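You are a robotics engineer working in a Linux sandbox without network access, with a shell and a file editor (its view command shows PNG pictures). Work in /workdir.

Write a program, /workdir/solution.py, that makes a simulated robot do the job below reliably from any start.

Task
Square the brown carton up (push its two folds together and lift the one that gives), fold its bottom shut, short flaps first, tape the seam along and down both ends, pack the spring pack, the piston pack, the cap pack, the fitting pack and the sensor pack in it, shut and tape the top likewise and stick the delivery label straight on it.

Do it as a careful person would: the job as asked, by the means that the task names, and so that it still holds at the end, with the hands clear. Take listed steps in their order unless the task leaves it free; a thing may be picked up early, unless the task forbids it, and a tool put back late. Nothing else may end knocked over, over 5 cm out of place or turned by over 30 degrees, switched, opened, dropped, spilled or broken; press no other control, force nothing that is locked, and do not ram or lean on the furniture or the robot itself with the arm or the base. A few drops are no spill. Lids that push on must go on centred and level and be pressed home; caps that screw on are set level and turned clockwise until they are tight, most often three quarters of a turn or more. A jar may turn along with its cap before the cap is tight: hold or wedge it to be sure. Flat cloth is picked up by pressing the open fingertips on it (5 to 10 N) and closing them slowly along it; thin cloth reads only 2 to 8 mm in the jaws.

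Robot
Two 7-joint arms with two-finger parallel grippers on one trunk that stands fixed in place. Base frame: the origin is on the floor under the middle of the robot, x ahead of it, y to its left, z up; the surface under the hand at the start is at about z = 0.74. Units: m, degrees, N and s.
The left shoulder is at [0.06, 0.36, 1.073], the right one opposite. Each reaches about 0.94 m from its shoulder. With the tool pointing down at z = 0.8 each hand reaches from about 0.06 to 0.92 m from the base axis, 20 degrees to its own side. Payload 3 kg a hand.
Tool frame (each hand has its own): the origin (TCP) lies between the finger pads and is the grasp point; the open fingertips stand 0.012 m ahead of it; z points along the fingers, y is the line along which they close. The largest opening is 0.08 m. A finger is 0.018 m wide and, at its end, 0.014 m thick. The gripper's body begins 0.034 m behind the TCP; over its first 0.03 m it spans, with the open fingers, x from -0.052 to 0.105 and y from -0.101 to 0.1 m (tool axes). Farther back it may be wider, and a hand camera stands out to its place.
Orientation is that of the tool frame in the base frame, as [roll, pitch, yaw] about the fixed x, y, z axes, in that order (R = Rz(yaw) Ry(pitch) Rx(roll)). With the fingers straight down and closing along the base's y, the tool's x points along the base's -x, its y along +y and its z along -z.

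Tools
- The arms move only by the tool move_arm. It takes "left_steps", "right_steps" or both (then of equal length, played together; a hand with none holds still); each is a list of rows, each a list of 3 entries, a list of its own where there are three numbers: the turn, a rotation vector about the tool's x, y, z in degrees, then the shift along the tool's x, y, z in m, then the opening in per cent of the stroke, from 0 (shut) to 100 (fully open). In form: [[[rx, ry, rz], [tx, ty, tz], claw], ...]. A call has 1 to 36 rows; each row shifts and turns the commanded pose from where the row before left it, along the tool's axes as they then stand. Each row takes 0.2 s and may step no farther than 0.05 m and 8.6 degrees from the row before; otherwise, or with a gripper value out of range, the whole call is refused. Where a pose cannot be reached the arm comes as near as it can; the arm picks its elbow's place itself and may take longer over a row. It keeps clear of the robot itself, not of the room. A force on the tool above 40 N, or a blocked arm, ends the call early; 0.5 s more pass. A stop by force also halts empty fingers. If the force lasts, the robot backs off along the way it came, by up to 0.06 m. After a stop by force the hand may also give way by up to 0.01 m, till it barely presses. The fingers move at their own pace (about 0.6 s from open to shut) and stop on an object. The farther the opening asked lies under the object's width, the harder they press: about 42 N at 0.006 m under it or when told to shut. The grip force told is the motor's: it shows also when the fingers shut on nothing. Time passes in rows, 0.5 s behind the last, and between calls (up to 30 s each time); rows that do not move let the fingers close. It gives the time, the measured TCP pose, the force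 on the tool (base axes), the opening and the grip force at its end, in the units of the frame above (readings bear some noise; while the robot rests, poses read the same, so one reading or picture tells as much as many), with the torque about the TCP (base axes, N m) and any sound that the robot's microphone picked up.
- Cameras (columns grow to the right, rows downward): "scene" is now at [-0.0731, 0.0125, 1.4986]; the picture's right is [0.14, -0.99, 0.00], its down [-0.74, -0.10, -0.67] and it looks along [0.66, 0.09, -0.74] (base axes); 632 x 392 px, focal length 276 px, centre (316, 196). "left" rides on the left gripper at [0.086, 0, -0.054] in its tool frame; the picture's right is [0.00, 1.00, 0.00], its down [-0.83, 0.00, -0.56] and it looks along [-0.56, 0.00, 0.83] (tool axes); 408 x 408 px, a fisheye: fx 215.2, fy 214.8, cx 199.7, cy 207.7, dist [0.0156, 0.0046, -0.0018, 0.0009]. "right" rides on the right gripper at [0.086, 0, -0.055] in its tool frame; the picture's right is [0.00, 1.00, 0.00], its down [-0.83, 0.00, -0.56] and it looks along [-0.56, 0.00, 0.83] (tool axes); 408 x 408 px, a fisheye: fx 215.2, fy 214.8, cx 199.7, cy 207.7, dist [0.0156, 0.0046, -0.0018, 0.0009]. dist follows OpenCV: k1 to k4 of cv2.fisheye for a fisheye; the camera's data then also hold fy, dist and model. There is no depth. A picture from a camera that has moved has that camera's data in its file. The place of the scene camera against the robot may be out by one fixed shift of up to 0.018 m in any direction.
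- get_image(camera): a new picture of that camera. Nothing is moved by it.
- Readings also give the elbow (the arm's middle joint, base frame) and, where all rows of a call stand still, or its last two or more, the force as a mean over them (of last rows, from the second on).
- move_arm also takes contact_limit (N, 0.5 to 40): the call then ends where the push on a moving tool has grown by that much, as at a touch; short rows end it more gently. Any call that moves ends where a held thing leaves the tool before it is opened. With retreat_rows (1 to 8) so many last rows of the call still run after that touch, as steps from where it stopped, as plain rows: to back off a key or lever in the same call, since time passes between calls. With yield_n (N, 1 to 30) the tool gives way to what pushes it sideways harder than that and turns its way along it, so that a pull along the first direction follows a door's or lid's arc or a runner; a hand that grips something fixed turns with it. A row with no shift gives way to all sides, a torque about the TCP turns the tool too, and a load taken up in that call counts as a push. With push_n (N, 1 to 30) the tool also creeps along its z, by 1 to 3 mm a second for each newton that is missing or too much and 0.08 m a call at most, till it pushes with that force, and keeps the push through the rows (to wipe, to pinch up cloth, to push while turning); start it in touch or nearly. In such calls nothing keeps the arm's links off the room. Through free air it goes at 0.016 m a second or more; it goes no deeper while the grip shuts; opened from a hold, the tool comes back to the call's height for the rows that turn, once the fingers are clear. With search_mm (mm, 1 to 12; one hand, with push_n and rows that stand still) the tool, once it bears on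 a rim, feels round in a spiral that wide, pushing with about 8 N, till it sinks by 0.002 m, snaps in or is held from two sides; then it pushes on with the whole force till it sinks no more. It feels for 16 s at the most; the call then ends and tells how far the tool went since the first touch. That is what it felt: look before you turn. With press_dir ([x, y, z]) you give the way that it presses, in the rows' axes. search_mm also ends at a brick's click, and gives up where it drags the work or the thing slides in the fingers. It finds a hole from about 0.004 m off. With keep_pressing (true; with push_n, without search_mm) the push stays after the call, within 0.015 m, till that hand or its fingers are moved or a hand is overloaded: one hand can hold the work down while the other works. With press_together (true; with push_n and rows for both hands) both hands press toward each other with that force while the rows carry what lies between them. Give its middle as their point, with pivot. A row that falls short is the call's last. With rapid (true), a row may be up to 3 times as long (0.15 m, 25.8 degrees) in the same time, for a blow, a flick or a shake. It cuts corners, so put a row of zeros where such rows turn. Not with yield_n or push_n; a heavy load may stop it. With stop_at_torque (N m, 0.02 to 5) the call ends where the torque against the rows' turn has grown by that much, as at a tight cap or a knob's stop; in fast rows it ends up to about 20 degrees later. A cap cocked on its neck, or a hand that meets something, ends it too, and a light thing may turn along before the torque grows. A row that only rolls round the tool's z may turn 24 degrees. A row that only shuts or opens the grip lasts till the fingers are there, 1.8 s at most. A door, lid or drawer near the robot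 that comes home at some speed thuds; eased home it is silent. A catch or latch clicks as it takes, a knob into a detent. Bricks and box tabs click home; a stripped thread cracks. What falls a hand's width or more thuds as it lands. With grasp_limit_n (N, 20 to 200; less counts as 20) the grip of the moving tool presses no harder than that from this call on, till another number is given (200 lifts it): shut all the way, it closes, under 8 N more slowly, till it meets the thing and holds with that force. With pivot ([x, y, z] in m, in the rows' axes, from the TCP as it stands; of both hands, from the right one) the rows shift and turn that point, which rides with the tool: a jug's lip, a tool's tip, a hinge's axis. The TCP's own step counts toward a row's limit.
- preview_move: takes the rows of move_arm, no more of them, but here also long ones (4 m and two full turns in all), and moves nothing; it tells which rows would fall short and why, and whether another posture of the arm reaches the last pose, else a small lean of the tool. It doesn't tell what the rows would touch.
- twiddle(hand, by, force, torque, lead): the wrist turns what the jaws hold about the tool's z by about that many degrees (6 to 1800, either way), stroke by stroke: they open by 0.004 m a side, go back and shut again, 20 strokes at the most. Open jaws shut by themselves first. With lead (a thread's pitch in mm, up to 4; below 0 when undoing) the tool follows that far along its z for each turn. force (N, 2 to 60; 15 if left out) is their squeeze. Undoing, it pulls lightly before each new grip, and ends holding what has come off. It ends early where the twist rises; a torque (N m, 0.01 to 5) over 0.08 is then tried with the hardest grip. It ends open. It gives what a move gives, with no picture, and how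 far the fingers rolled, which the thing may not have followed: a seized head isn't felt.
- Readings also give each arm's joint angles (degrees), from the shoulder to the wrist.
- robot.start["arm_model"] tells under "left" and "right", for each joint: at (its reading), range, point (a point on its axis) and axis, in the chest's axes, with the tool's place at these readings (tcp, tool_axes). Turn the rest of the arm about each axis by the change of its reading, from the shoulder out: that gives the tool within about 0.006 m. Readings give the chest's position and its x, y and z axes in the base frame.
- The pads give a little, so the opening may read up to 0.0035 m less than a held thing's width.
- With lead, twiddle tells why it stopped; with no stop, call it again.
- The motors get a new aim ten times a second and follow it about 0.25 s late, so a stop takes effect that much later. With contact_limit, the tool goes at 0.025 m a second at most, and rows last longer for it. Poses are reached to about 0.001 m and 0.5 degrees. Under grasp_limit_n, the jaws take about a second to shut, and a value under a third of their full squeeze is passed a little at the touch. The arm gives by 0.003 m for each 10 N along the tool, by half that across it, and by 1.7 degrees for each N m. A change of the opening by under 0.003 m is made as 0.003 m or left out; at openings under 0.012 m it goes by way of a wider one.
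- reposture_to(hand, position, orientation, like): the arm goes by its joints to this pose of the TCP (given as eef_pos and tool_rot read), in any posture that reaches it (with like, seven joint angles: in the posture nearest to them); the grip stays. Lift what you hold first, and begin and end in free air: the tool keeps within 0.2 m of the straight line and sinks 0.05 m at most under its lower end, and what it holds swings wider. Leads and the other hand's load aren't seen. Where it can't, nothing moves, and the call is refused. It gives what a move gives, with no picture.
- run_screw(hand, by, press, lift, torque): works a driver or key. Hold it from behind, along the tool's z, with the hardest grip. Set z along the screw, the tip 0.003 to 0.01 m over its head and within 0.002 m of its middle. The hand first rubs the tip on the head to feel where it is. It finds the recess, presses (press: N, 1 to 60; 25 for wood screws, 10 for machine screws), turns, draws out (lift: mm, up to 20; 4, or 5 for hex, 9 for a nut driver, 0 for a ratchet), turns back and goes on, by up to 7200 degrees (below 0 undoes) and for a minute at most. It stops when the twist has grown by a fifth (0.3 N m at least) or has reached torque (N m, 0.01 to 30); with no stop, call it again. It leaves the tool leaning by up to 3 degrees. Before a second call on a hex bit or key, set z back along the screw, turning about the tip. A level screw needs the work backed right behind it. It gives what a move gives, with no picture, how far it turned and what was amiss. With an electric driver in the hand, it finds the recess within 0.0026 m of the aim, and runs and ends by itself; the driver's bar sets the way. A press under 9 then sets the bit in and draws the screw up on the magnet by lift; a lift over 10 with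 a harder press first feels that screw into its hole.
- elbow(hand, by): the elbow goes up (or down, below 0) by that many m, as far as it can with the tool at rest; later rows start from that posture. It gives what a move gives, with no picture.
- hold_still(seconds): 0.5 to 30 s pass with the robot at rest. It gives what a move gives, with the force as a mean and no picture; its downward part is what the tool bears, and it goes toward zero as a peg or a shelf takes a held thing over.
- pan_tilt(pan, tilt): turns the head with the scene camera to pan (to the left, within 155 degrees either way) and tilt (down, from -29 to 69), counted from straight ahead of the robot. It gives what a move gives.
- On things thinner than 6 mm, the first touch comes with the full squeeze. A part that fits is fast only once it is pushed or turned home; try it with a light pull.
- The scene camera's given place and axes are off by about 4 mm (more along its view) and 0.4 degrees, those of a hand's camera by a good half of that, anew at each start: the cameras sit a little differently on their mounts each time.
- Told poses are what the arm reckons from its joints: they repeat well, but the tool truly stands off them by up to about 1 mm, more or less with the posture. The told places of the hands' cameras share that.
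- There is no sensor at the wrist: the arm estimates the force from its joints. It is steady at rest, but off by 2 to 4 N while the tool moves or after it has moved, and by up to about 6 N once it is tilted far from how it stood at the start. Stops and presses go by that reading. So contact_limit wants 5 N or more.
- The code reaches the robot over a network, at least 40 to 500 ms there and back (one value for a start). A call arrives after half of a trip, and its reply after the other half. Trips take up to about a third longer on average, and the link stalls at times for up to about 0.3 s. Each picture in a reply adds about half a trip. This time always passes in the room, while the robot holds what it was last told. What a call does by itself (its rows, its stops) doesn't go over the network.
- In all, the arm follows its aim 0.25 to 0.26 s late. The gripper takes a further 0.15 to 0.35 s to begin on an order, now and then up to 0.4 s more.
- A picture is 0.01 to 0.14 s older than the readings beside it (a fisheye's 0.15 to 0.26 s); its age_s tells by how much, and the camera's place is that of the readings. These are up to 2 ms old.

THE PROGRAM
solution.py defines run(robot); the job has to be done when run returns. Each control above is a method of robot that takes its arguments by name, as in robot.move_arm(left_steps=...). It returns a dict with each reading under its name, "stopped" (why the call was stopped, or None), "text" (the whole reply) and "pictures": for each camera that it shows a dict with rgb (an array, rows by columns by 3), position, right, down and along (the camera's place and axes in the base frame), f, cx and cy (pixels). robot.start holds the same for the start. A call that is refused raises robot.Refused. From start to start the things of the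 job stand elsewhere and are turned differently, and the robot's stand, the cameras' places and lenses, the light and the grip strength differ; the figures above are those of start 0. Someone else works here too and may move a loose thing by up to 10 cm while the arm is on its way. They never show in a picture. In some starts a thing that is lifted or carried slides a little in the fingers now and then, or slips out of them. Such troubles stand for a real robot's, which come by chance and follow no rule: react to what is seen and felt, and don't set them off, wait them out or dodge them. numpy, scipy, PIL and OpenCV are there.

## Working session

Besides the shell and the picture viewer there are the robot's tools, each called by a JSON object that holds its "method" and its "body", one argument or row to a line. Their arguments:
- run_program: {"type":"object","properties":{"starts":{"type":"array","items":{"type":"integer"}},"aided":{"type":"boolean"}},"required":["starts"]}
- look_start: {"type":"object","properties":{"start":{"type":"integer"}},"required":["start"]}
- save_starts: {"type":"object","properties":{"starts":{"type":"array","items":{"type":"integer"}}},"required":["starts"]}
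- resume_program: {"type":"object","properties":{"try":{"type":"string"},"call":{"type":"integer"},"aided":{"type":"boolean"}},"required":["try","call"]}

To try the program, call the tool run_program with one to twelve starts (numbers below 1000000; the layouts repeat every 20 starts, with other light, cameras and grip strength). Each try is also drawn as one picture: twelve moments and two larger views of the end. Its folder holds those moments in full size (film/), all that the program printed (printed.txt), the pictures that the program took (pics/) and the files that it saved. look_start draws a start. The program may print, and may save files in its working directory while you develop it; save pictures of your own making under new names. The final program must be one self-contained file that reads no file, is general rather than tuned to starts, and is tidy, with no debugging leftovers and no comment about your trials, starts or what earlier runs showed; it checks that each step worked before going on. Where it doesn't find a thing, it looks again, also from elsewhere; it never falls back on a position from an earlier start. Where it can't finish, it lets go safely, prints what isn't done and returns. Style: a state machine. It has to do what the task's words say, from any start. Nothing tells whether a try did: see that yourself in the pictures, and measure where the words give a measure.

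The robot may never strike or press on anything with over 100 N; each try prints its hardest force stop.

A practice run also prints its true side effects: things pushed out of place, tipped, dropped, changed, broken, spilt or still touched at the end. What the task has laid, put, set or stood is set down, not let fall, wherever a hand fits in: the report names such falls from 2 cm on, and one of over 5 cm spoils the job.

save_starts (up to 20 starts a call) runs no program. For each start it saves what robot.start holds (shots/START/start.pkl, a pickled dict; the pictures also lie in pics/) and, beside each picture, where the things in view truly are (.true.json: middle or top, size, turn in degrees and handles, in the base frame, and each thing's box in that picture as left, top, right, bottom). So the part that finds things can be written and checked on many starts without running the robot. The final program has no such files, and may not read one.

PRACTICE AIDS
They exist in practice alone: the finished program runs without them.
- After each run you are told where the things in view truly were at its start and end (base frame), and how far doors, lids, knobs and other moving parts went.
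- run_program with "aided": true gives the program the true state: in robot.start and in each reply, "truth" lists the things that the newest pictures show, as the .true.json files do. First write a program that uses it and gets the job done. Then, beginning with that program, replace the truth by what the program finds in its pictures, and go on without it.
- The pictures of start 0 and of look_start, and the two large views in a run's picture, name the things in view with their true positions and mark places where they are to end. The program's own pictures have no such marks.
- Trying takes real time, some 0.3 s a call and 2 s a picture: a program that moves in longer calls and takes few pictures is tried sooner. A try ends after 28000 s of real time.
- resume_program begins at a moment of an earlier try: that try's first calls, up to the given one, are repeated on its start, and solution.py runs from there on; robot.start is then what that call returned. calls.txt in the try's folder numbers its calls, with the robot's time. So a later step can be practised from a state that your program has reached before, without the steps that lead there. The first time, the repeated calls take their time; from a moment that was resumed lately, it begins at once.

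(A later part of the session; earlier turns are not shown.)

```bash
cd /workdir && wc src/* && ls runs 2>/dev/null | tail -5; ls
```

```text
   327   1594  11838 src/00_base.py
   438   2646  21313 src/10_vision.py
   234   1487  10492 src/20_poses.py
   180    901   8378 src/30_arms.py
   393   2414  20739 src/40_scene.py
   762   3964  39260 src/50_job.py
  2334  13006 112020 total
078_start78
078_start79
078_start81
078_start83
078_start88
build
dev
last
lg
pics
runs
shots
solution.py
src
st
start0
v
```

```bash
cd /workdir && cat src/00_base* src/10_vision*
```

```text
"""Erects a carton, tapes its bottom, packs it, tapes its top and labels it.

The job is a state machine (class Job). Each state looks with the hand cameras,
acts, checks the result and names the next state. Units: m, degrees, N.
"""
import collections
import copy
import functools
import itertools
import math
from typing import NamedTuple

import cv2
import numpy as np
from scipy.spatial.transform import Rotation

# ---------------------------------------------------------------- geometry

X, Y, Z = np.eye(3)
HANDS = ("left", "right")
SIDE = {"left": 1, "right": -1}


def vec(*numbers):
    return np.array(numbers, float)


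def unit(v):
    return v / np.linalg.norm(v)


def sin(degrees):
    return math.sin(math.radians(degrees))


def cos(degrees):
    return math.cos(math.radians(degrees))


def wrap(degrees, period=360):
    return (degrees + period / 2) % period - period / 2


def heading(yaw):
    return vec(cos(yaw), sin(yaw), 0)


def turn(axis, degrees):
    return Rotation.from_rotvec(axis * degrees, degrees=True).as_matrix()


def aim(fingers, camera):
    """Tool axes with the fingers along one direction and the camera toward another."""
    z = unit(fingers)
    x = unit(camera - z * (camera @ z))
    return np.column_stack([x, np.cross(z, x), z])


def leaning(toward, degrees):
    """The direction straight down, leant toward a level direction."""
    return -Z * cos(degrees) + toward * sin(degrees)


def sweep(first, last, step):
    """Evenly spaced values after the first, up to and including the last."""
    return np.linspace(first, last, 1 + max(1, math.ceil(abs(last - first) / step)))[1:]


class Pose(NamedTuple):
    """Where a tool is to be; an opening of None leaves the jaws as they are."""
    at: np.ndarray
    axes: np.ndarray
    opening: float = None

    def shifted(self, by):
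        return self._replace(at=self.at + by)

    def backed(self, by):
        return self.shifted(-by * self.axes[:, 2])

    def at_height(self, z):
        return self.shifted((z - self.at[2]) * Z)

    def opened(self, opening):
        return self._replace(opening=opening)


def placing(tool_point, at, axes, opening=None):
    """The pose that brings a point of the tool to a place."""
    return Pose(at - axes @ tool_point, axes, opening)


class Spot(NamedTuple):
    """Where a thing stands on the table and which way its long axis points."""
    x: float
    y: float
    yaw: float

    @property
    def along(self):
        return heading(self.yaw)

    @property
    def left(self):
        return heading(self.yaw + 90)

    def point(self, along=0.0, left=0.0, height=0.0):
        return vec(self.x, self.y, TABLE + height) + along * self.along + left * self.left

    def local(self, points):
        return (points - self.point()) @ np.column_stack([self.along, self.left, Z])

    def shifted(self, by):
        return Spot(self.x + by[0], self.y + by[1], self.yaw)

    def distance(self, other):
        return math.hypot(self.x - other.x, self.y - other.y)


class Block(NamedTuple):
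    """An upright box, given by its ranges in the axes of a spot."""
    spot: Spot
    along: tuple
    left: tuple
    height: tuple

    def faces(self):
        corners = np.array([self.spot.point(*c) for c in itertools.product(self.along, self.left, self.height)])
        return corners[[[0, 1, 3, 2], [4, 5, 7, 6], [0, 1, 5, 4], [2, 3, 7, 6], [0, 2, 6, 4], [1, 3, 7, 5]]]

    def rim(self, height=None):
        """Points all round the block's top."""
        top = self.faces()[5]
        points = np.vstack([np.linspace(a, b, 2 + int(np.linalg.norm(b - a) / 0.01))
                            for a, b in zip(top, np.roll(top, 1, 0))])
        return points if height is None else points * vec(1, 1, 0) + (TABLE + height) * Z

    def clearance(self, points):
        """Distance of the nearest point from the room that the block and its shadow take up."""
        low = vec(self.along[0], self.left[0], -1)
        high = vec(self.along[1], self.left[1], self.height[1])
        local = self.spot.local(points)
        return np.maximum(low - local, local - high).max(-1).min()

    def gap(self, other):
        """Distance between the footprints of two blocks; below zero, how far they overlap."""
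        def apart(block, corners):
            low, high = np.transpose([block.along, block.left])
            local = block.spot.local(corners)[:, :2]
            return max(*(low - local.max(0)), *(local.min(0) - high))
        return max(apart(self, other.faces()[5]), apart(other, self.faces()[5]))


def span(size):
    return -size / 2, size / 2


# ------------------------------------------------- measures of the things

TABLE = 0.74
CARD = 0.0035
LENGTH, WIDTH, WALL, FLAP = 0.24, 0.16, 0.101, 0.08
SLEEVE = WALL + 2 * FLAP
HINGE = {True: 0.1035, False: 0.182}    # upper long creases over the table: upright or bottom up
SHORT_DROP = 0.004                      # the short flaps' creases lie this much lower
FLAT, FLAT_SKEW = (0.401, SLEEVE, 0.008), 2
FEEDER = (0.118, 0.12, 0.075)
LABEL_PANEL, LABEL_WIDTH = 0.038, 0.076
FEEDER_EDGE = -0.033                    # the edge that the label overhangs, from the label's middle
LEAFLET_WIDTH = 0.43


class Pack(NamedTuple):
    """A pack's measures as it lies, its spot if that is known, and the height of what it lies on."""
    name: str
    length: float
    width: float
    height: float
    colour: tuple
    spot: Spot = None
    floor: float = 0.0

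    @property
    def top(self):
        return self.floor + self.height

    def at(self, spot):
        return self._replace(spot=spot)

    def shifted(self, by):
        return self.at(self.spot.shifted(by))

    def block(self):
        return Block(self.spot, span(self.length), span(self.width), (self.floor, self.top))

    def ways_to_lie(self):
        a, b, c = sorted(self[1:4], reverse=True)
        return [Pack(self.name, *size, *self[4:]) for size in ((a, b, c), (a, c, b), (b, c, a))]


# Colours are (warmth, greenness): log ratios of the channels, counted from the table's.
CARD_COLOUR, RED, WHITE = (0.335, 0.02), (0.75, -0.48), (-0.14, -0.02)
PACKS = (Pack("spring pack", 0.060, 0.045, 0.032, (1.2, 0.45)),
         Pack("piston pack", 0.070, 0.050, 0.030, (-0.85, -0.04)),
         Pack("cap pack", 0.090, 0.046, 0.042, WHITE),
         Pack("fitting pack", 0.055, 0.042, 0.030, (-0.45, 0.42)),
         Pack("sensor pack", 0.050, 0.040, 0.036, (1.2, -0.02)))


# Ranges in the tool's axes: body, cable block, camera and its bracket, flange, wrist.
HAND_PARTS = (((-0.019, 0.019), (-0.101, 0.101), (-0.1, -0.034)),
              ((-0.052, -0.028), (-0.017, 0.017), (-0.078, -0.042)),
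              ((0.078, 0.107), (-0.014, 0.014), (-0.077, -0.047)),
              ((0.02, 0.08), (-0.008, 0.008), (-0.09, -0.07)),
              ((-0.04, 0.04), (-0.04, 0.04), (-0.16, -0.105)),
              ((-0.047, 0.047), (-0.047, 0.047), (-0.26, -0.16)))


def finger_parts(opening):
    return [part for s in (1, -1) for part in (
        ((-0.009, 0.009), (s * opening / 2, s * (opening / 2 + 0.014)), (-0.02, 0.0125)),
        ((-0.01, 0.01), (s * opening / 2, s * (opening / 2 + 0.026)), (-0.04, -0.012)))]


def hand_faces(pose, parts):
    faces = np.vstack([Block(Spot(0, 0, 0), *part).faces() for part in parts]) - TABLE * Z
    return faces @ pose.axes.T + pose.at


def flat_block(spot):
    """The flat carton; its spot points from the bottom flaps to the top flaps."""
    return Block(spot, span(FLAT[1]), span(FLAT[0]), (0, FLAT[2]))


def feeder_block(label):
    """The feeder under a label, whose spot points from its free end to its far end."""
    return Block(label, (FEEDER_EDGE, FEEDER_EDGE + FEEDER[0]), span(FEEDER[1]), (0, FEEDER[2]))


def label_block(spot, height):
    return Block(spot, span(3 * LABEL_PANEL), span(LABEL_WIDTH), (height - 0.0005, height))


def leaflet_blocks(foot):
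    """The leaflet leans back from the middle of its foot; steps stand in for its slope."""
    return [Block(foot, (0.37 * low, 0.2), span(LEAFLET_WIDTH), (0, low + 0.03)) for low in np.arange(0, 0.26, 0.03)]


def gun_blocks(spot):
    """Handle, roll and head of the lying tape gun; its spot points from handle to head."""
    return (Block(spot, (-0.1535, -0.022), (-0.027, -0.005), (0.014, 0.044)),
            Block(spot, (-0.016, 0.09), (-0.043, 0.063), (0, 0.058)),
            Block(spot, (0.09, 0.155), (-0.063, -0.015), (0, 0.058)))


def disc_faces(ring):
    """Fills a ring of twelve points."""
    return [[ring[i], ring[i + 1], ring[10 - i], ring[11 - i]] for i in range(5)]


def gun_faces(spot, side=1):
    """The gun's red parts, its handle and its roll's hub; flipped (side -1), its plate hides much of them."""
    if side > 0:
        ring = [spot.point(0.034 + 0.0355 * cos(a), 0.01 + 0.0355 * sin(a), 0.057) for a in range(0, 360, 30)]
        handle = gun_blocks(spot)[0].faces()
    else:
        ring = [spot.point(0.034 + 0.0355 * cos(a), -0.01 - 0.0355 * sin(a), 0.052) for a in np.linspace(20, 160, 12)]
        handle = Block(spot, (-0.1535, -0.045), (0.005, 0.027), (0.011, 0.041)).faces()
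        handle[..., 2] += 0.07 * spot.local(handle)[..., 0]
    return np.vstack([handle, disc_faces(ring)])


def edgewise_gun_faces(spot, side):
    """Handle and roll of the gun when it stands on its edge, its plate to the left (1) or right (-1)."""
    lying = Spot(0, 0, 0)
    low, high = ([lying.point(0.036 + 0.053 * cos(a), 0.01 + 0.053 * sin(a), height) for a in range(0, 360, 30)]
                 for height in (0.005, 0.053))
    rim = [[low[i - 1], low[i], high[i], high[i - 1]] for i in range(12)]
    faces = np.vstack([gun_blocks(lying)[0].faces(), rim, disc_faces(low), disc_faces(high)]) - lying.point(0, 0, 0.029)
    pitch, height = (6.7, 0.045) if side > 0 else (20.6, 0.049)
    return faces @ (turn(Z, spot.yaw) @ turn(Y, -pitch) @ turn(X, 90 * side)).T + spot.point(0, 0, height)


def lying_faces(spot, skew):
    """The open sleeve on its front wall, the side walls at the skew angle to it."""
    rise = -spot.left * WIDTH * cos(skew) + Z * (WIDTH * sin(skew) + CARD)
    low = [spot.point(0, s * (LENGTH / 2 + CARD), 0.001) for s in (1, -1)]
    corners = [low[0], low[1], low[1] + rise, low[0] + rise]
    half = spot.along * SLEEVE / 2
    return np.array([[a - half, a + half, b + half, b - half] for a, b in zip(corners, corners[1:] + corners[:1])])


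class Standing(NamedTuple):
    """The standing carton; flap angles count from vertical (0) inward to shut (90)."""
    spot: Spot
    upright: bool
    skew: float = 90.0
    left: float = 0.0
    right: float = 0.0
    near: float = 0.0
    far: float = 0.0

    def is_splayed(self):
        return max(self.left, self.right) < -25

    def faces(self):
        spot = self.spot
        across = (WIDTH / 2 + CARD) * (spot.along * cos(self.skew) + spot.left * sin(self.skew))
        half = (LENGTH / 2 + CARD) * spot.along
        corners = [spot.point() + a * half + b * across for a, b in ((-1, 1), (1, 1), (1, -1), (-1, -1))]
        faces = [corners] if self.upright else []
        for k, angle in enumerate((self.left, self.far, self.right, self.near)):
            a, b = corners[k], corners[(k + 1) % 4]
            edge = unit(b - a)
            crease = Z * (HINGE[self.upright] + CARD * max(0, sin(angle)) - SHORT_DROP * (k % 2))
            flap = FLAP * (Z * cos(angle) + vec(edge[1], -edge[0], 0) * sin(angle))
            first, last = a + crease + CARD * edge, b + crease - CARD * edge
            faces += [[a, b, b + crease, a + crease], [first, last, last + flap, first + flap]]
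        return np.array(faces)


def bounds(spot, faces):
    """The block, in the axes of a spot, that holds all the faces."""
    local = spot.local(faces.reshape(-1, 3))
    return Block(spot, *zip(local.min(0), local.max(0)))


# ------------------------------------------------------------------ vision

FAINT_GROWTH = 15                       # pixels by which a patch may grow into its faint edges


def ramp(values, zero, one):
    return np.clip((values - zero) / (one - zero), 0, 1).astype(np.float32)


def blur(image, sigma):
    return cv2.GaussianBlur(image.astype(np.float32), (0, 0), sigma)


def sample(image, pixels):
    pixels = pixels.astype(np.float32).reshape(len(pixels), -1, 2)
    return cv2.remap(image.astype(np.float32), pixels, None, cv2.INTER_LINEAR, borderValue=0)


def edge_points(faces, count=10):
    """Points along the edges of the faces, as faces x edges x count x 3."""
    share = ((np.arange(count) + 0.5) / count)[:, None]
    return faces[:, :, None] * (1 - share) + np.roll(faces, -1, 1)[:, :, None] * share


class View:
    """A picture of a hand camera, with the hand's own parts masked out."""

    def __init__(self, picture, hand_pose):
        self.picture = picture
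        self.eye = np.array(picture["position"])
        self.axes = np.column_stack([picture[axis] for axis in ("right", "down", "along")])
        red, green, blue = np.moveaxis(np.log(blur(picture["rgb"], 0.8) + 2), -1, 0)
        self.warm, self.green = red - blue, green - (red + blue) / 2
        self.light = (red + green + blue) / 3
        rows, columns = np.indices(red.shape)
        self.free = np.hypot(columns - picture["cx"], rows - picture["cy"]) < 1.07 * picture["f"]
        self.hide(hand_faces(hand_pose, finger_parts(hand_pose.opening) + [HAND_PARTS[0]]), 6)
        self.free[int(picture["cy"] + 0.68 * picture["f"]):] = False

    def project(self, points):
        x, y, z = np.moveaxis((points - self.eye) @ self.axes, -1, 0)
        radius = np.hypot(x, y) + 1e-9
        angle = np.arctan2(radius, z)
        bend = np.minimum(angle, 1.5) ** 2
        scale = angle * np.polyval([*self.picture["dist"][::-1], 1], bend) / radius
        return np.stack([self.picture["cx"] + self.picture["f"] * x * scale,
                         self.picture["cy"] + self.picture["fy"] * y * scale], -1)

    def silhouette(self, faces):
        mask = np.zeros(self.warm.shape, np.uint8)
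        corners = np.concatenate([faces[:, :, None], edge_points(faces, 6)], 2)
        ahead = ((faces - self.eye) @ self.axes[:, 2] > 0).any(1)
        for outline in self.project(corners).reshape(len(faces), -1, 2)[ahead]:
            cv2.fillPoly(mask, [np.round(outline * 16).astype(np.int32)], 1, shift=4)
        return mask

    def hide(self, faces, margin=2):
        self.free = self.free & (cv2.dilate(self.silhouette(faces), np.ones((2 * margin + 1,) * 2)) == 0)

    def confine(self, points):
        """Hides all but the close neighbourhood of the points."""
        pixels = self.project(points).round().astype(int)
        columns, rows = pixels[((pixels >= 0) & (pixels < self.free.shape[::-1])).all(1)].T
        mask = np.zeros(self.free.shape, np.uint8)
        mask[rows, columns] = 1
        self.free = self.free & (cv2.dilate(mask, np.ones((9, 9))) > 0)

    def table_cast(self):
        """The table's colour in this camera, found as the commonest one beside the card's."""
< truncated lines 397-460 >
...he thin rim of a far pack has.
        """
        if colour == WHITE:
            return self.white()
        tint = self.tinted(colour, on_card)
        if on_card and colour[0] > 0:       # on the box's dark floor, colour bleeds outward and grain looks warm
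            glow = tint * np.exp(self.light)
            tint = tint * ramp(glow / (cv2.dilate(glow, np.ones((9, 9))) + 1e-6), 0.3, 0.6)
            _, labels, stats, _ = cv2.connectedComponentsWithStats((tint > 0.45).astype(np.uint8))
            tint = tint * ((stats[labels, cv2.CC_STAT_AREA] > 40) & (labels > 0))
        core = ((tint > 0.55) & self.free).astype(np.uint8)
        faint = (tint > (0.36 if colour[0] > 0 else 0.2)) & self.free
        for _ in range(growth):
            core = cv2.dilate(core, np.ones((3, 3))) & faint
        filled = np.zeros_like(core)
        outlines, _ = cv2.findContours(cv2.morphologyEx(core, cv2.MORPH_CLOSE, np.ones((7, 7))),
                                       cv2.RETR_EXTERNAL, cv2.CHAIN_APPROX_SIMPLE)
        for hull in map(cv2.convexHull, outlines):
            if cv2.contourArea(hull) < 0.3 * self.picture["f"] ** 2:
                cv2.fillConvexPoly(filled, hull, 1)
        return np.maximum(blur(filled, 0.8), tint * cv2.dilate(filled, np.ones((7, 7))))


def layers(views, shade):
    """The views, each with a shade made of it."""
    return [(view, shade(view)) for view in views]


CELL = 0.004
GROUND_X, GROUND_Y = np.arange(0.28, 1.15, CELL), np.arange(-0.85, 0.55, CELL)


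def ground(height):
    """A level grid of points over the table."""
    x, y = np.meshgrid(GROUND_X, GROUND_Y, indexing="ij")
    return np.stack([x, y, np.full_like(x, TABLE + height)], -1)


def plan_view(shaded, height):
    """The shades laid on a level grid, nearer views counting more."""
    points = ground(height)
    total, weights = 0, 1e-6
    for view, shade in shaded:
        pixels = view.project(points)
        weight = (sample(view.free, pixels) > 0.99) / np.linalg.norm(points - view.eye, axis=-1) ** 6
        total = total + weight * sample(shade, pixels)
        weights = weights + weight
    return (total / weights).astype(np.float32)


def read_plan(plan, points):
    return sample(plan, (points[:, 1::-1] - (GROUND_Y[0], GROUND_X[0])) / CELL)


def peaks(plan, size, count):
    """The middles of the strongest patches of about that size."""
    cells = int(size / CELL) | 1
    plan = blur(cv2.blur(plan, (cells, cells)), 2)
    for _ in range(count):
        i, j = np.unravel_index(plan.argmax(), plan.shape)
        if plan[i, j] < 0.03:
            return
        yield GROUND_X[i], GROUND_Y[j]
        plan[max(0, i - cells // 2):i + cells // 2, max(0, j - cells // 2):j + cells // 2] = 0


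def trace(view, shade, model, values, reach, offsets):
    """For the model's outline in a view: edge strength across it, and how it moves with the values."""
    faces = model(*values)
    pixels = view.project(edge_points(faces))
    tangent = np.gradient(pixels, axis=2).reshape(-1, 2)
    pixels = pixels.reshape(-1, 2)
    length = np.linalg.norm(tangent, axis=1) + 1e-9
    normal = tangent[:, ::-1] * vec(1, -1) / length[:, None]
    inside = sample(view.silhouette(faces), pixels[:, None] + vec(-2, 2)[:, None] * normal[:, None])
    normal *= np.sign(inside[:, 0] - inside[:, 1])[:, None]
    clear = sample(view.free, pixels[:, None] + vec(-3, 0, 3)[:, None] * normal[:, None]).min(1) > 0.99
    used = clear & (abs(inside[:, 0] - inside[:, 1]) > 0.8)
    if not used.any():
        return np.zeros((0, len(offsets))), np.zeros((0, len(values))), np.zeros(0)
    lines = pixels[used, None] + offsets[:, None] * normal[used, None]
    step = [sample(shade, lines + side * 1.8 * normal[used, None]) for side in (-1, 1)]
    strength = np.clip(step[0] - step[1], 0, 1) * sample(view.free, lines)
    motion = [20 * ((view.project(edge_points(model(*(values + nudge / 20)))).reshape(-1, 2) - pixels) * normal).sum(1)
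              for nudge in np.diag(reach)]
    return strength, np.array(motion).T[used], length[used]


def along_rows(table, offsets, wanted):
    """Each row of the table, whose columns belong to the offsets, read at the wanted offset."""
    place = np.interp(wanted, offsets, np.linspace(0, len(offsets) - 1.001, len(offsets)))
    rows, low = np.arange(len(table)), place.astype(int)
    return table[rows, low] * (low + 1 - place) + table[rows, low + 1] * (place - low)


def settle(strength, motion, weight, gaps, width):
    """The change of all values at once that draws the outline onto the edges close to it."""
    change = np.zeros(motion.shape[1])
    damping = 0.02 * weight.sum()
    for _ in range(6):
        left = gaps - (motion @ change)[:, None]
        pull = strength * np.exp(-(left / width) ** 2 / 2)
        weighted = motion.T * weight / (pull.sum(1) + 1)
        change += np.linalg.solve(weighted * pull.sum(1) @ motion + damping * np.eye(len(change)),
                                  weighted @ (pull * left).sum(1) - damping * change)
    return np.clip(change, -1, 1)


def fit(shaded, model, guess, reach, levels=5):
    """Moves a model's outline onto the edges of a shade, in ever finer searches.

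    The first three values (x, y, yaw) are searched together, further ones each by itself.
    Returns the values and the share of the outline that lies on an edge.
    """
    values, reach = vec(*guess), vec(*reach)
    offsets = np.arange(-40, 40.1, 0.5)
    steps = np.linspace(-1, 1, 7)
    groups = [[0, 1, 2]] + [[k] for k in range(3, len(values))]
    quality = 0.0
    for level in range(levels):
        narrowed = reach * vec(*[0.5] * 3, *[0.7] * (len(values) - 3)) ** level
        traces = [trace(view, shade, model, values, narrowed, offsets) for view, shade in shaded]
        strength, motion, weight = (np.concatenate(part) for part in zip(*traces))
        if weight.sum() < 25:
            return values, 0.0
        width = max(0.5, abs(motion[:, :2]).max() / 6)
        smooth = cv2.GaussianBlur(strength.astype(np.float32), (41, 1), 2 * width)
        change = np.zeros(len(values))
        for group in groups:
            trials = np.tile(change, (len(steps) ** len(group), 1))
            trials[:, group] = list(itertools.product(steps, repeat=len(group)))
            score = along_rows(smooth, offsets, trials @ motion.T) @ weight
            change = trials[np.argmax(score - 0.002 * weight.sum() * (trials ** 2).sum(1))]
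        change += settle(strength, motion, weight, offsets - (motion @ change)[:, None], width + 1)
        values += change * narrowed
        quality = ramp(along_rows(cv2.dilate(strength, np.ones((1, 3))), offsets, motion @ change), 0.1, 0.45) @ weight / weight.sum()
    return values, quality


def search(shaded, model, seeds, reach):
    """The best fit from many first guesses."""
    rough = sorted((fit(shaded, model, seed, reach, 2) for seed in seeds), key=lambda f: -f[1])
    fine = [fit(shaded, model, values, vec(*reach) / 2) for values, _ in rough[:4]]
    return max(fine, key=lambda f: f[1], default=(None, 0.0))


def best_spot(shaded, faces, guess, seeds, reach):
    """The spot whose faces fit, near the guess if that fits well, else anywhere; and how well."""
    def model(*values):
        return faces(Spot(*values))
    best = search(shaded, model, [guess] if guess else [], reach)
    if best[1] < 0.8:
        other = search(shaded, model, seeds(), reach)
        best = other if other[1] > best[1] + 0.12 * (best[1] >= 0.6) else best
    return (Spot(*best[0]), best[1]) if best[1] >= 0.6 else (None, 0.0)


def find_flat(views, guess=None):
    card = layers(views, View.card)

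    def seeds():
        return [(x, y, yaw) for x, y in peaks(plan_view(card, FLAT[2]), 0.3, 1) for yaw in range(-45, 46, 15)]
    return best_spot(card, lambda s: flat_block(s).faces(), guess, seeds, (0.045, 0.045, 10))[0]


def find_gun(views, guess=None):
    """The gun's spot (or None), the side on which it lies, and whether it stands on its edge instead."""
    def attempt(side, edgewise):
        shaded = layers(views, View.tape if edgewise else View.red)
        faces = edgewise_gun_faces if edgewise else gun_faces

        def seeds():
            plan = plan_view(layers(views, View.red), 0.04)
            places = [Spot(x, y, yaw).shifted(-along * heading(yaw)) for x, y in peaks(plan, 0.05, 3)
                      for yaw in range(-180, 180, 15) for along in (0.034, -0.1)]
            plan = blur(plan_view(shaded, 0.04), 4)
            return sorted(places, key=lambda s: -read_plan(plan, np.array([s.point(0.034), s.point(-0.1)])).min())[:10]
        spot, quality = best_spot(shaded, lambda s: faces(s, side), guess, seeds, (0.02, 0.02, 18))
        return quality, (spot, side, edgewise)
    fits = [attempt(1, False)]
    if fits[0][0] < 0.85:
        fits += [attempt(-1, False), attempt(1, True), attempt(-1, True)]
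    return max(fits, key=lambda f: f[0])[1]


def find_label(views, allowed, guess=None):
    """The label on its feeder: a bright sheet with a dark surround."""
    bright = layers(views, View.bright)

    def seeds():
        surround = blur(plan_view(layers(views, View.dark), FEEDER[2]), 8)
        plan = np.sqrt(blur(plan_view(bright, FEEDER[2]), 6) * surround) * allowed
        return [(x + dx, y, yaw) for x, y in peaks(plan, 0.08, 2) for dx in (-0.03, 0) for yaw in (-30, 0, 30)]
    return best_spot(bright, lambda s: label_block(s, FEEDER[2]).faces(), guess, seeds, (0.025, 0.025, 18))[0]


def find_label_on(views, guess, height):
    """The label where it sticks on the card."""
    white = layers(views, lambda view: 1 - view.card())
    return best_spot(white, lambda s: label_block(s, height).faces(), guess, list, (0.025, 0.025, 18))[0]


def pack_places(patches, pack, allowed):
    """The likeliest places of a pack: where a patch of its colour stands out."""
    plan = plan_view(patches, pack.floor + 0.7 * pack.height)
    return list(peaks((plan - blur(plan, pack.length / CELL)) * allowed, pack.length, 3))


def find_pack(views, ways, allowed):
    """Of the ways in which a pack may lie, the one that the views show, with its spot; or None."""
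    def attempt(pack, patches):
        def seeds():
            return [(x, y, yaw) for x, y in pack_places(patches, pack, allowed) for yaw in range(0, 180, 30)]
        spot, quality = best_spot(patches, lambda s: pack.at(s).block().faces(), pack.spot, seeds, (0.018, 0.018, 18))
        if spot and pack.spot:
            spot = spot._replace(yaw=pack.spot.yaw + wrap(spot.yaw - pack.spot.yaw, 180))
        return quality, pack.at(spot)
    colour, on_card, fits = ways[0].colour, ways[0].floor > 0, []
    for growth in (0,) if on_card or colour == WHITE else (0, FAINT_GROWTH):
        patches = layers(views, lambda view: view.pack(colour, on_card, growth))
        fits += [attempt(way, patches) for way in ways]
        quality, pack = max(fits, key=lambda f: f[0])
        if quality > 0.85:
            break
    return pack if pack.spot else None


def find_packed(view, ways, box, others):
    """Likewise for a pack in the box, among others whose labels are as white as it may be."""
    view = copy.copy(view)
    for other in others:
        if ways[0].colour == WHITE or other.floor > ways[0].top - 0.01:
            view.hide(other.block().faces(), 0)
    inside = (abs(box.local(ground(0))[..., :2]) < vec(LENGTH, WIDTH) / 2).all(-1)
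    pack = find_pack([view], ways, inside)
    return pack if pack and (abs(box.local(pack.spot.point())[:2]) < vec(LENGTH, WIDTH) / 2).all() else None


def tape_cover(views, box, upright):
    """How much of the far end, the seam and the near end the views show to be taped."""
    top, end = HINGE[upright] + CARD, LENGTH / 2 + CARD
    stretches = (((end, top - 0.04), (end, top - 0.02), box.along), ((0.102, top), (-0.11, top), Z),
                 ((-end, top - 0.012), (-end, top - 0.04), -box.along))
    shares = []
    for first, last, normal in stretches:
        points = np.array([[box.point(along, left, height) for left in (-0.008, 0, 0.008)]
                           for along, height in np.linspace(first, last, 20)])
        taped = [sample(view.tape() * view.free, view.project(points)) > 0.4
                 for view in views if (view.eye - points.mean((0, 1))) @ normal > 0]
        shares.append(np.mean(np.any(taped, 0)))
    return shares


def find_carton(views, faces, guess, shapes, spread):
    """Fits the carton's spot and some angles, of which the first set is the likeliest.

    Returns the spot, the angles and the fit's quality.
    """
    card = layers(views, View.card)

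    def model(x, y, yaw, *angles):
        return faces(Spot(x, y, yaw), *angles)

    def centred(x, y, yaw, angles):
        middle = model(0, 0, yaw, *angles).mean((0, 1))
        return x - middle[0], y - middle[1], yaw, *angles
    reach = vec(0.024, 0.024, 8, *spread)
    best = search(card, model, [(*guess, *shapes[0])], reach)
    if best[1] < 0.8:
        seeds = [centred(x, y, guess.yaw + turned, angles) for x, y in peaks(plan_view(card, 0.06), 0.2, 1)
                 for turned in range(-80, 90, 20) for angles in shapes]
        best = max(best, search(card, model, seeds + [(*guess, *angles) for angles in shapes], 1.6 * reach),
                   key=lambda f: f[1])
    values, quality = fit(card, model, best[0], reach / 4)
    return Spot(*values[:3]), values[3:], quality


def table_area(views):
    """The cells of the level grid that lie on the table: the hull of all that has its colour."""
    table = cv2.morphologyEx((plan_view(layers(views, View.table), 0) > 0.5).astype(np.uint8), cv2.MORPH_OPEN, np.ones((5, 5)))
    _, labels, stats, _ = cv2.connectedComponentsWithStats(table)
    i, j = np.nonzero((stats[labels, cv2.CC_STAT_AREA] > 600) & (table > 0))
    area = np.zeros_like(table)
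    if len(i):
        cv2.fillConvexPoly(area, cv2.convexHull(np.column_stack([j, i])), 1)
    return area


def find_leaflet(views, area):
    """The spot of the leaflet's foot, pointing away from the robot; or None."""
    paper = cv2.morphologyEx((plan_view(layers(views, View.paper), 0) * area > 0.5).astype(np.uint8),
                             cv2.MORPH_OPEN, np.ones((2, 3)))
    count, labels, stats, _ = cv2.connectedComponentsWithStats(paper)
    wide = [k for k in range(1, count) if stats[k, cv2.CC_STAT_WIDTH] * CELL > 0.25
            and stats[k, cv2.CC_STAT_HEIGHT] * CELL > 0.08]
    if not wide:
        return None
    sheet = labels == max(wide, key=lambda k: stats[k, cv2.CC_STAT_AREA])
    columns = np.flatnonzero(sheet.any(0))
    feet = np.column_stack([GROUND_X[sheet.argmax(0)[columns]], GROUND_Y[columns], np.zeros(len(columns))])

    def on_line(spot):
        return feet[abs(spot.local(feet)[:, 0]) < 0.006]
    line = max((Spot(x, y, yaw) for x, y, _ in feet[::3] for yaw in range(-25, 26)), key=lambda s: len(on_line(s)))
    return Spot(*on_line(line)[:, :2].mean(0), line.yaw)
```

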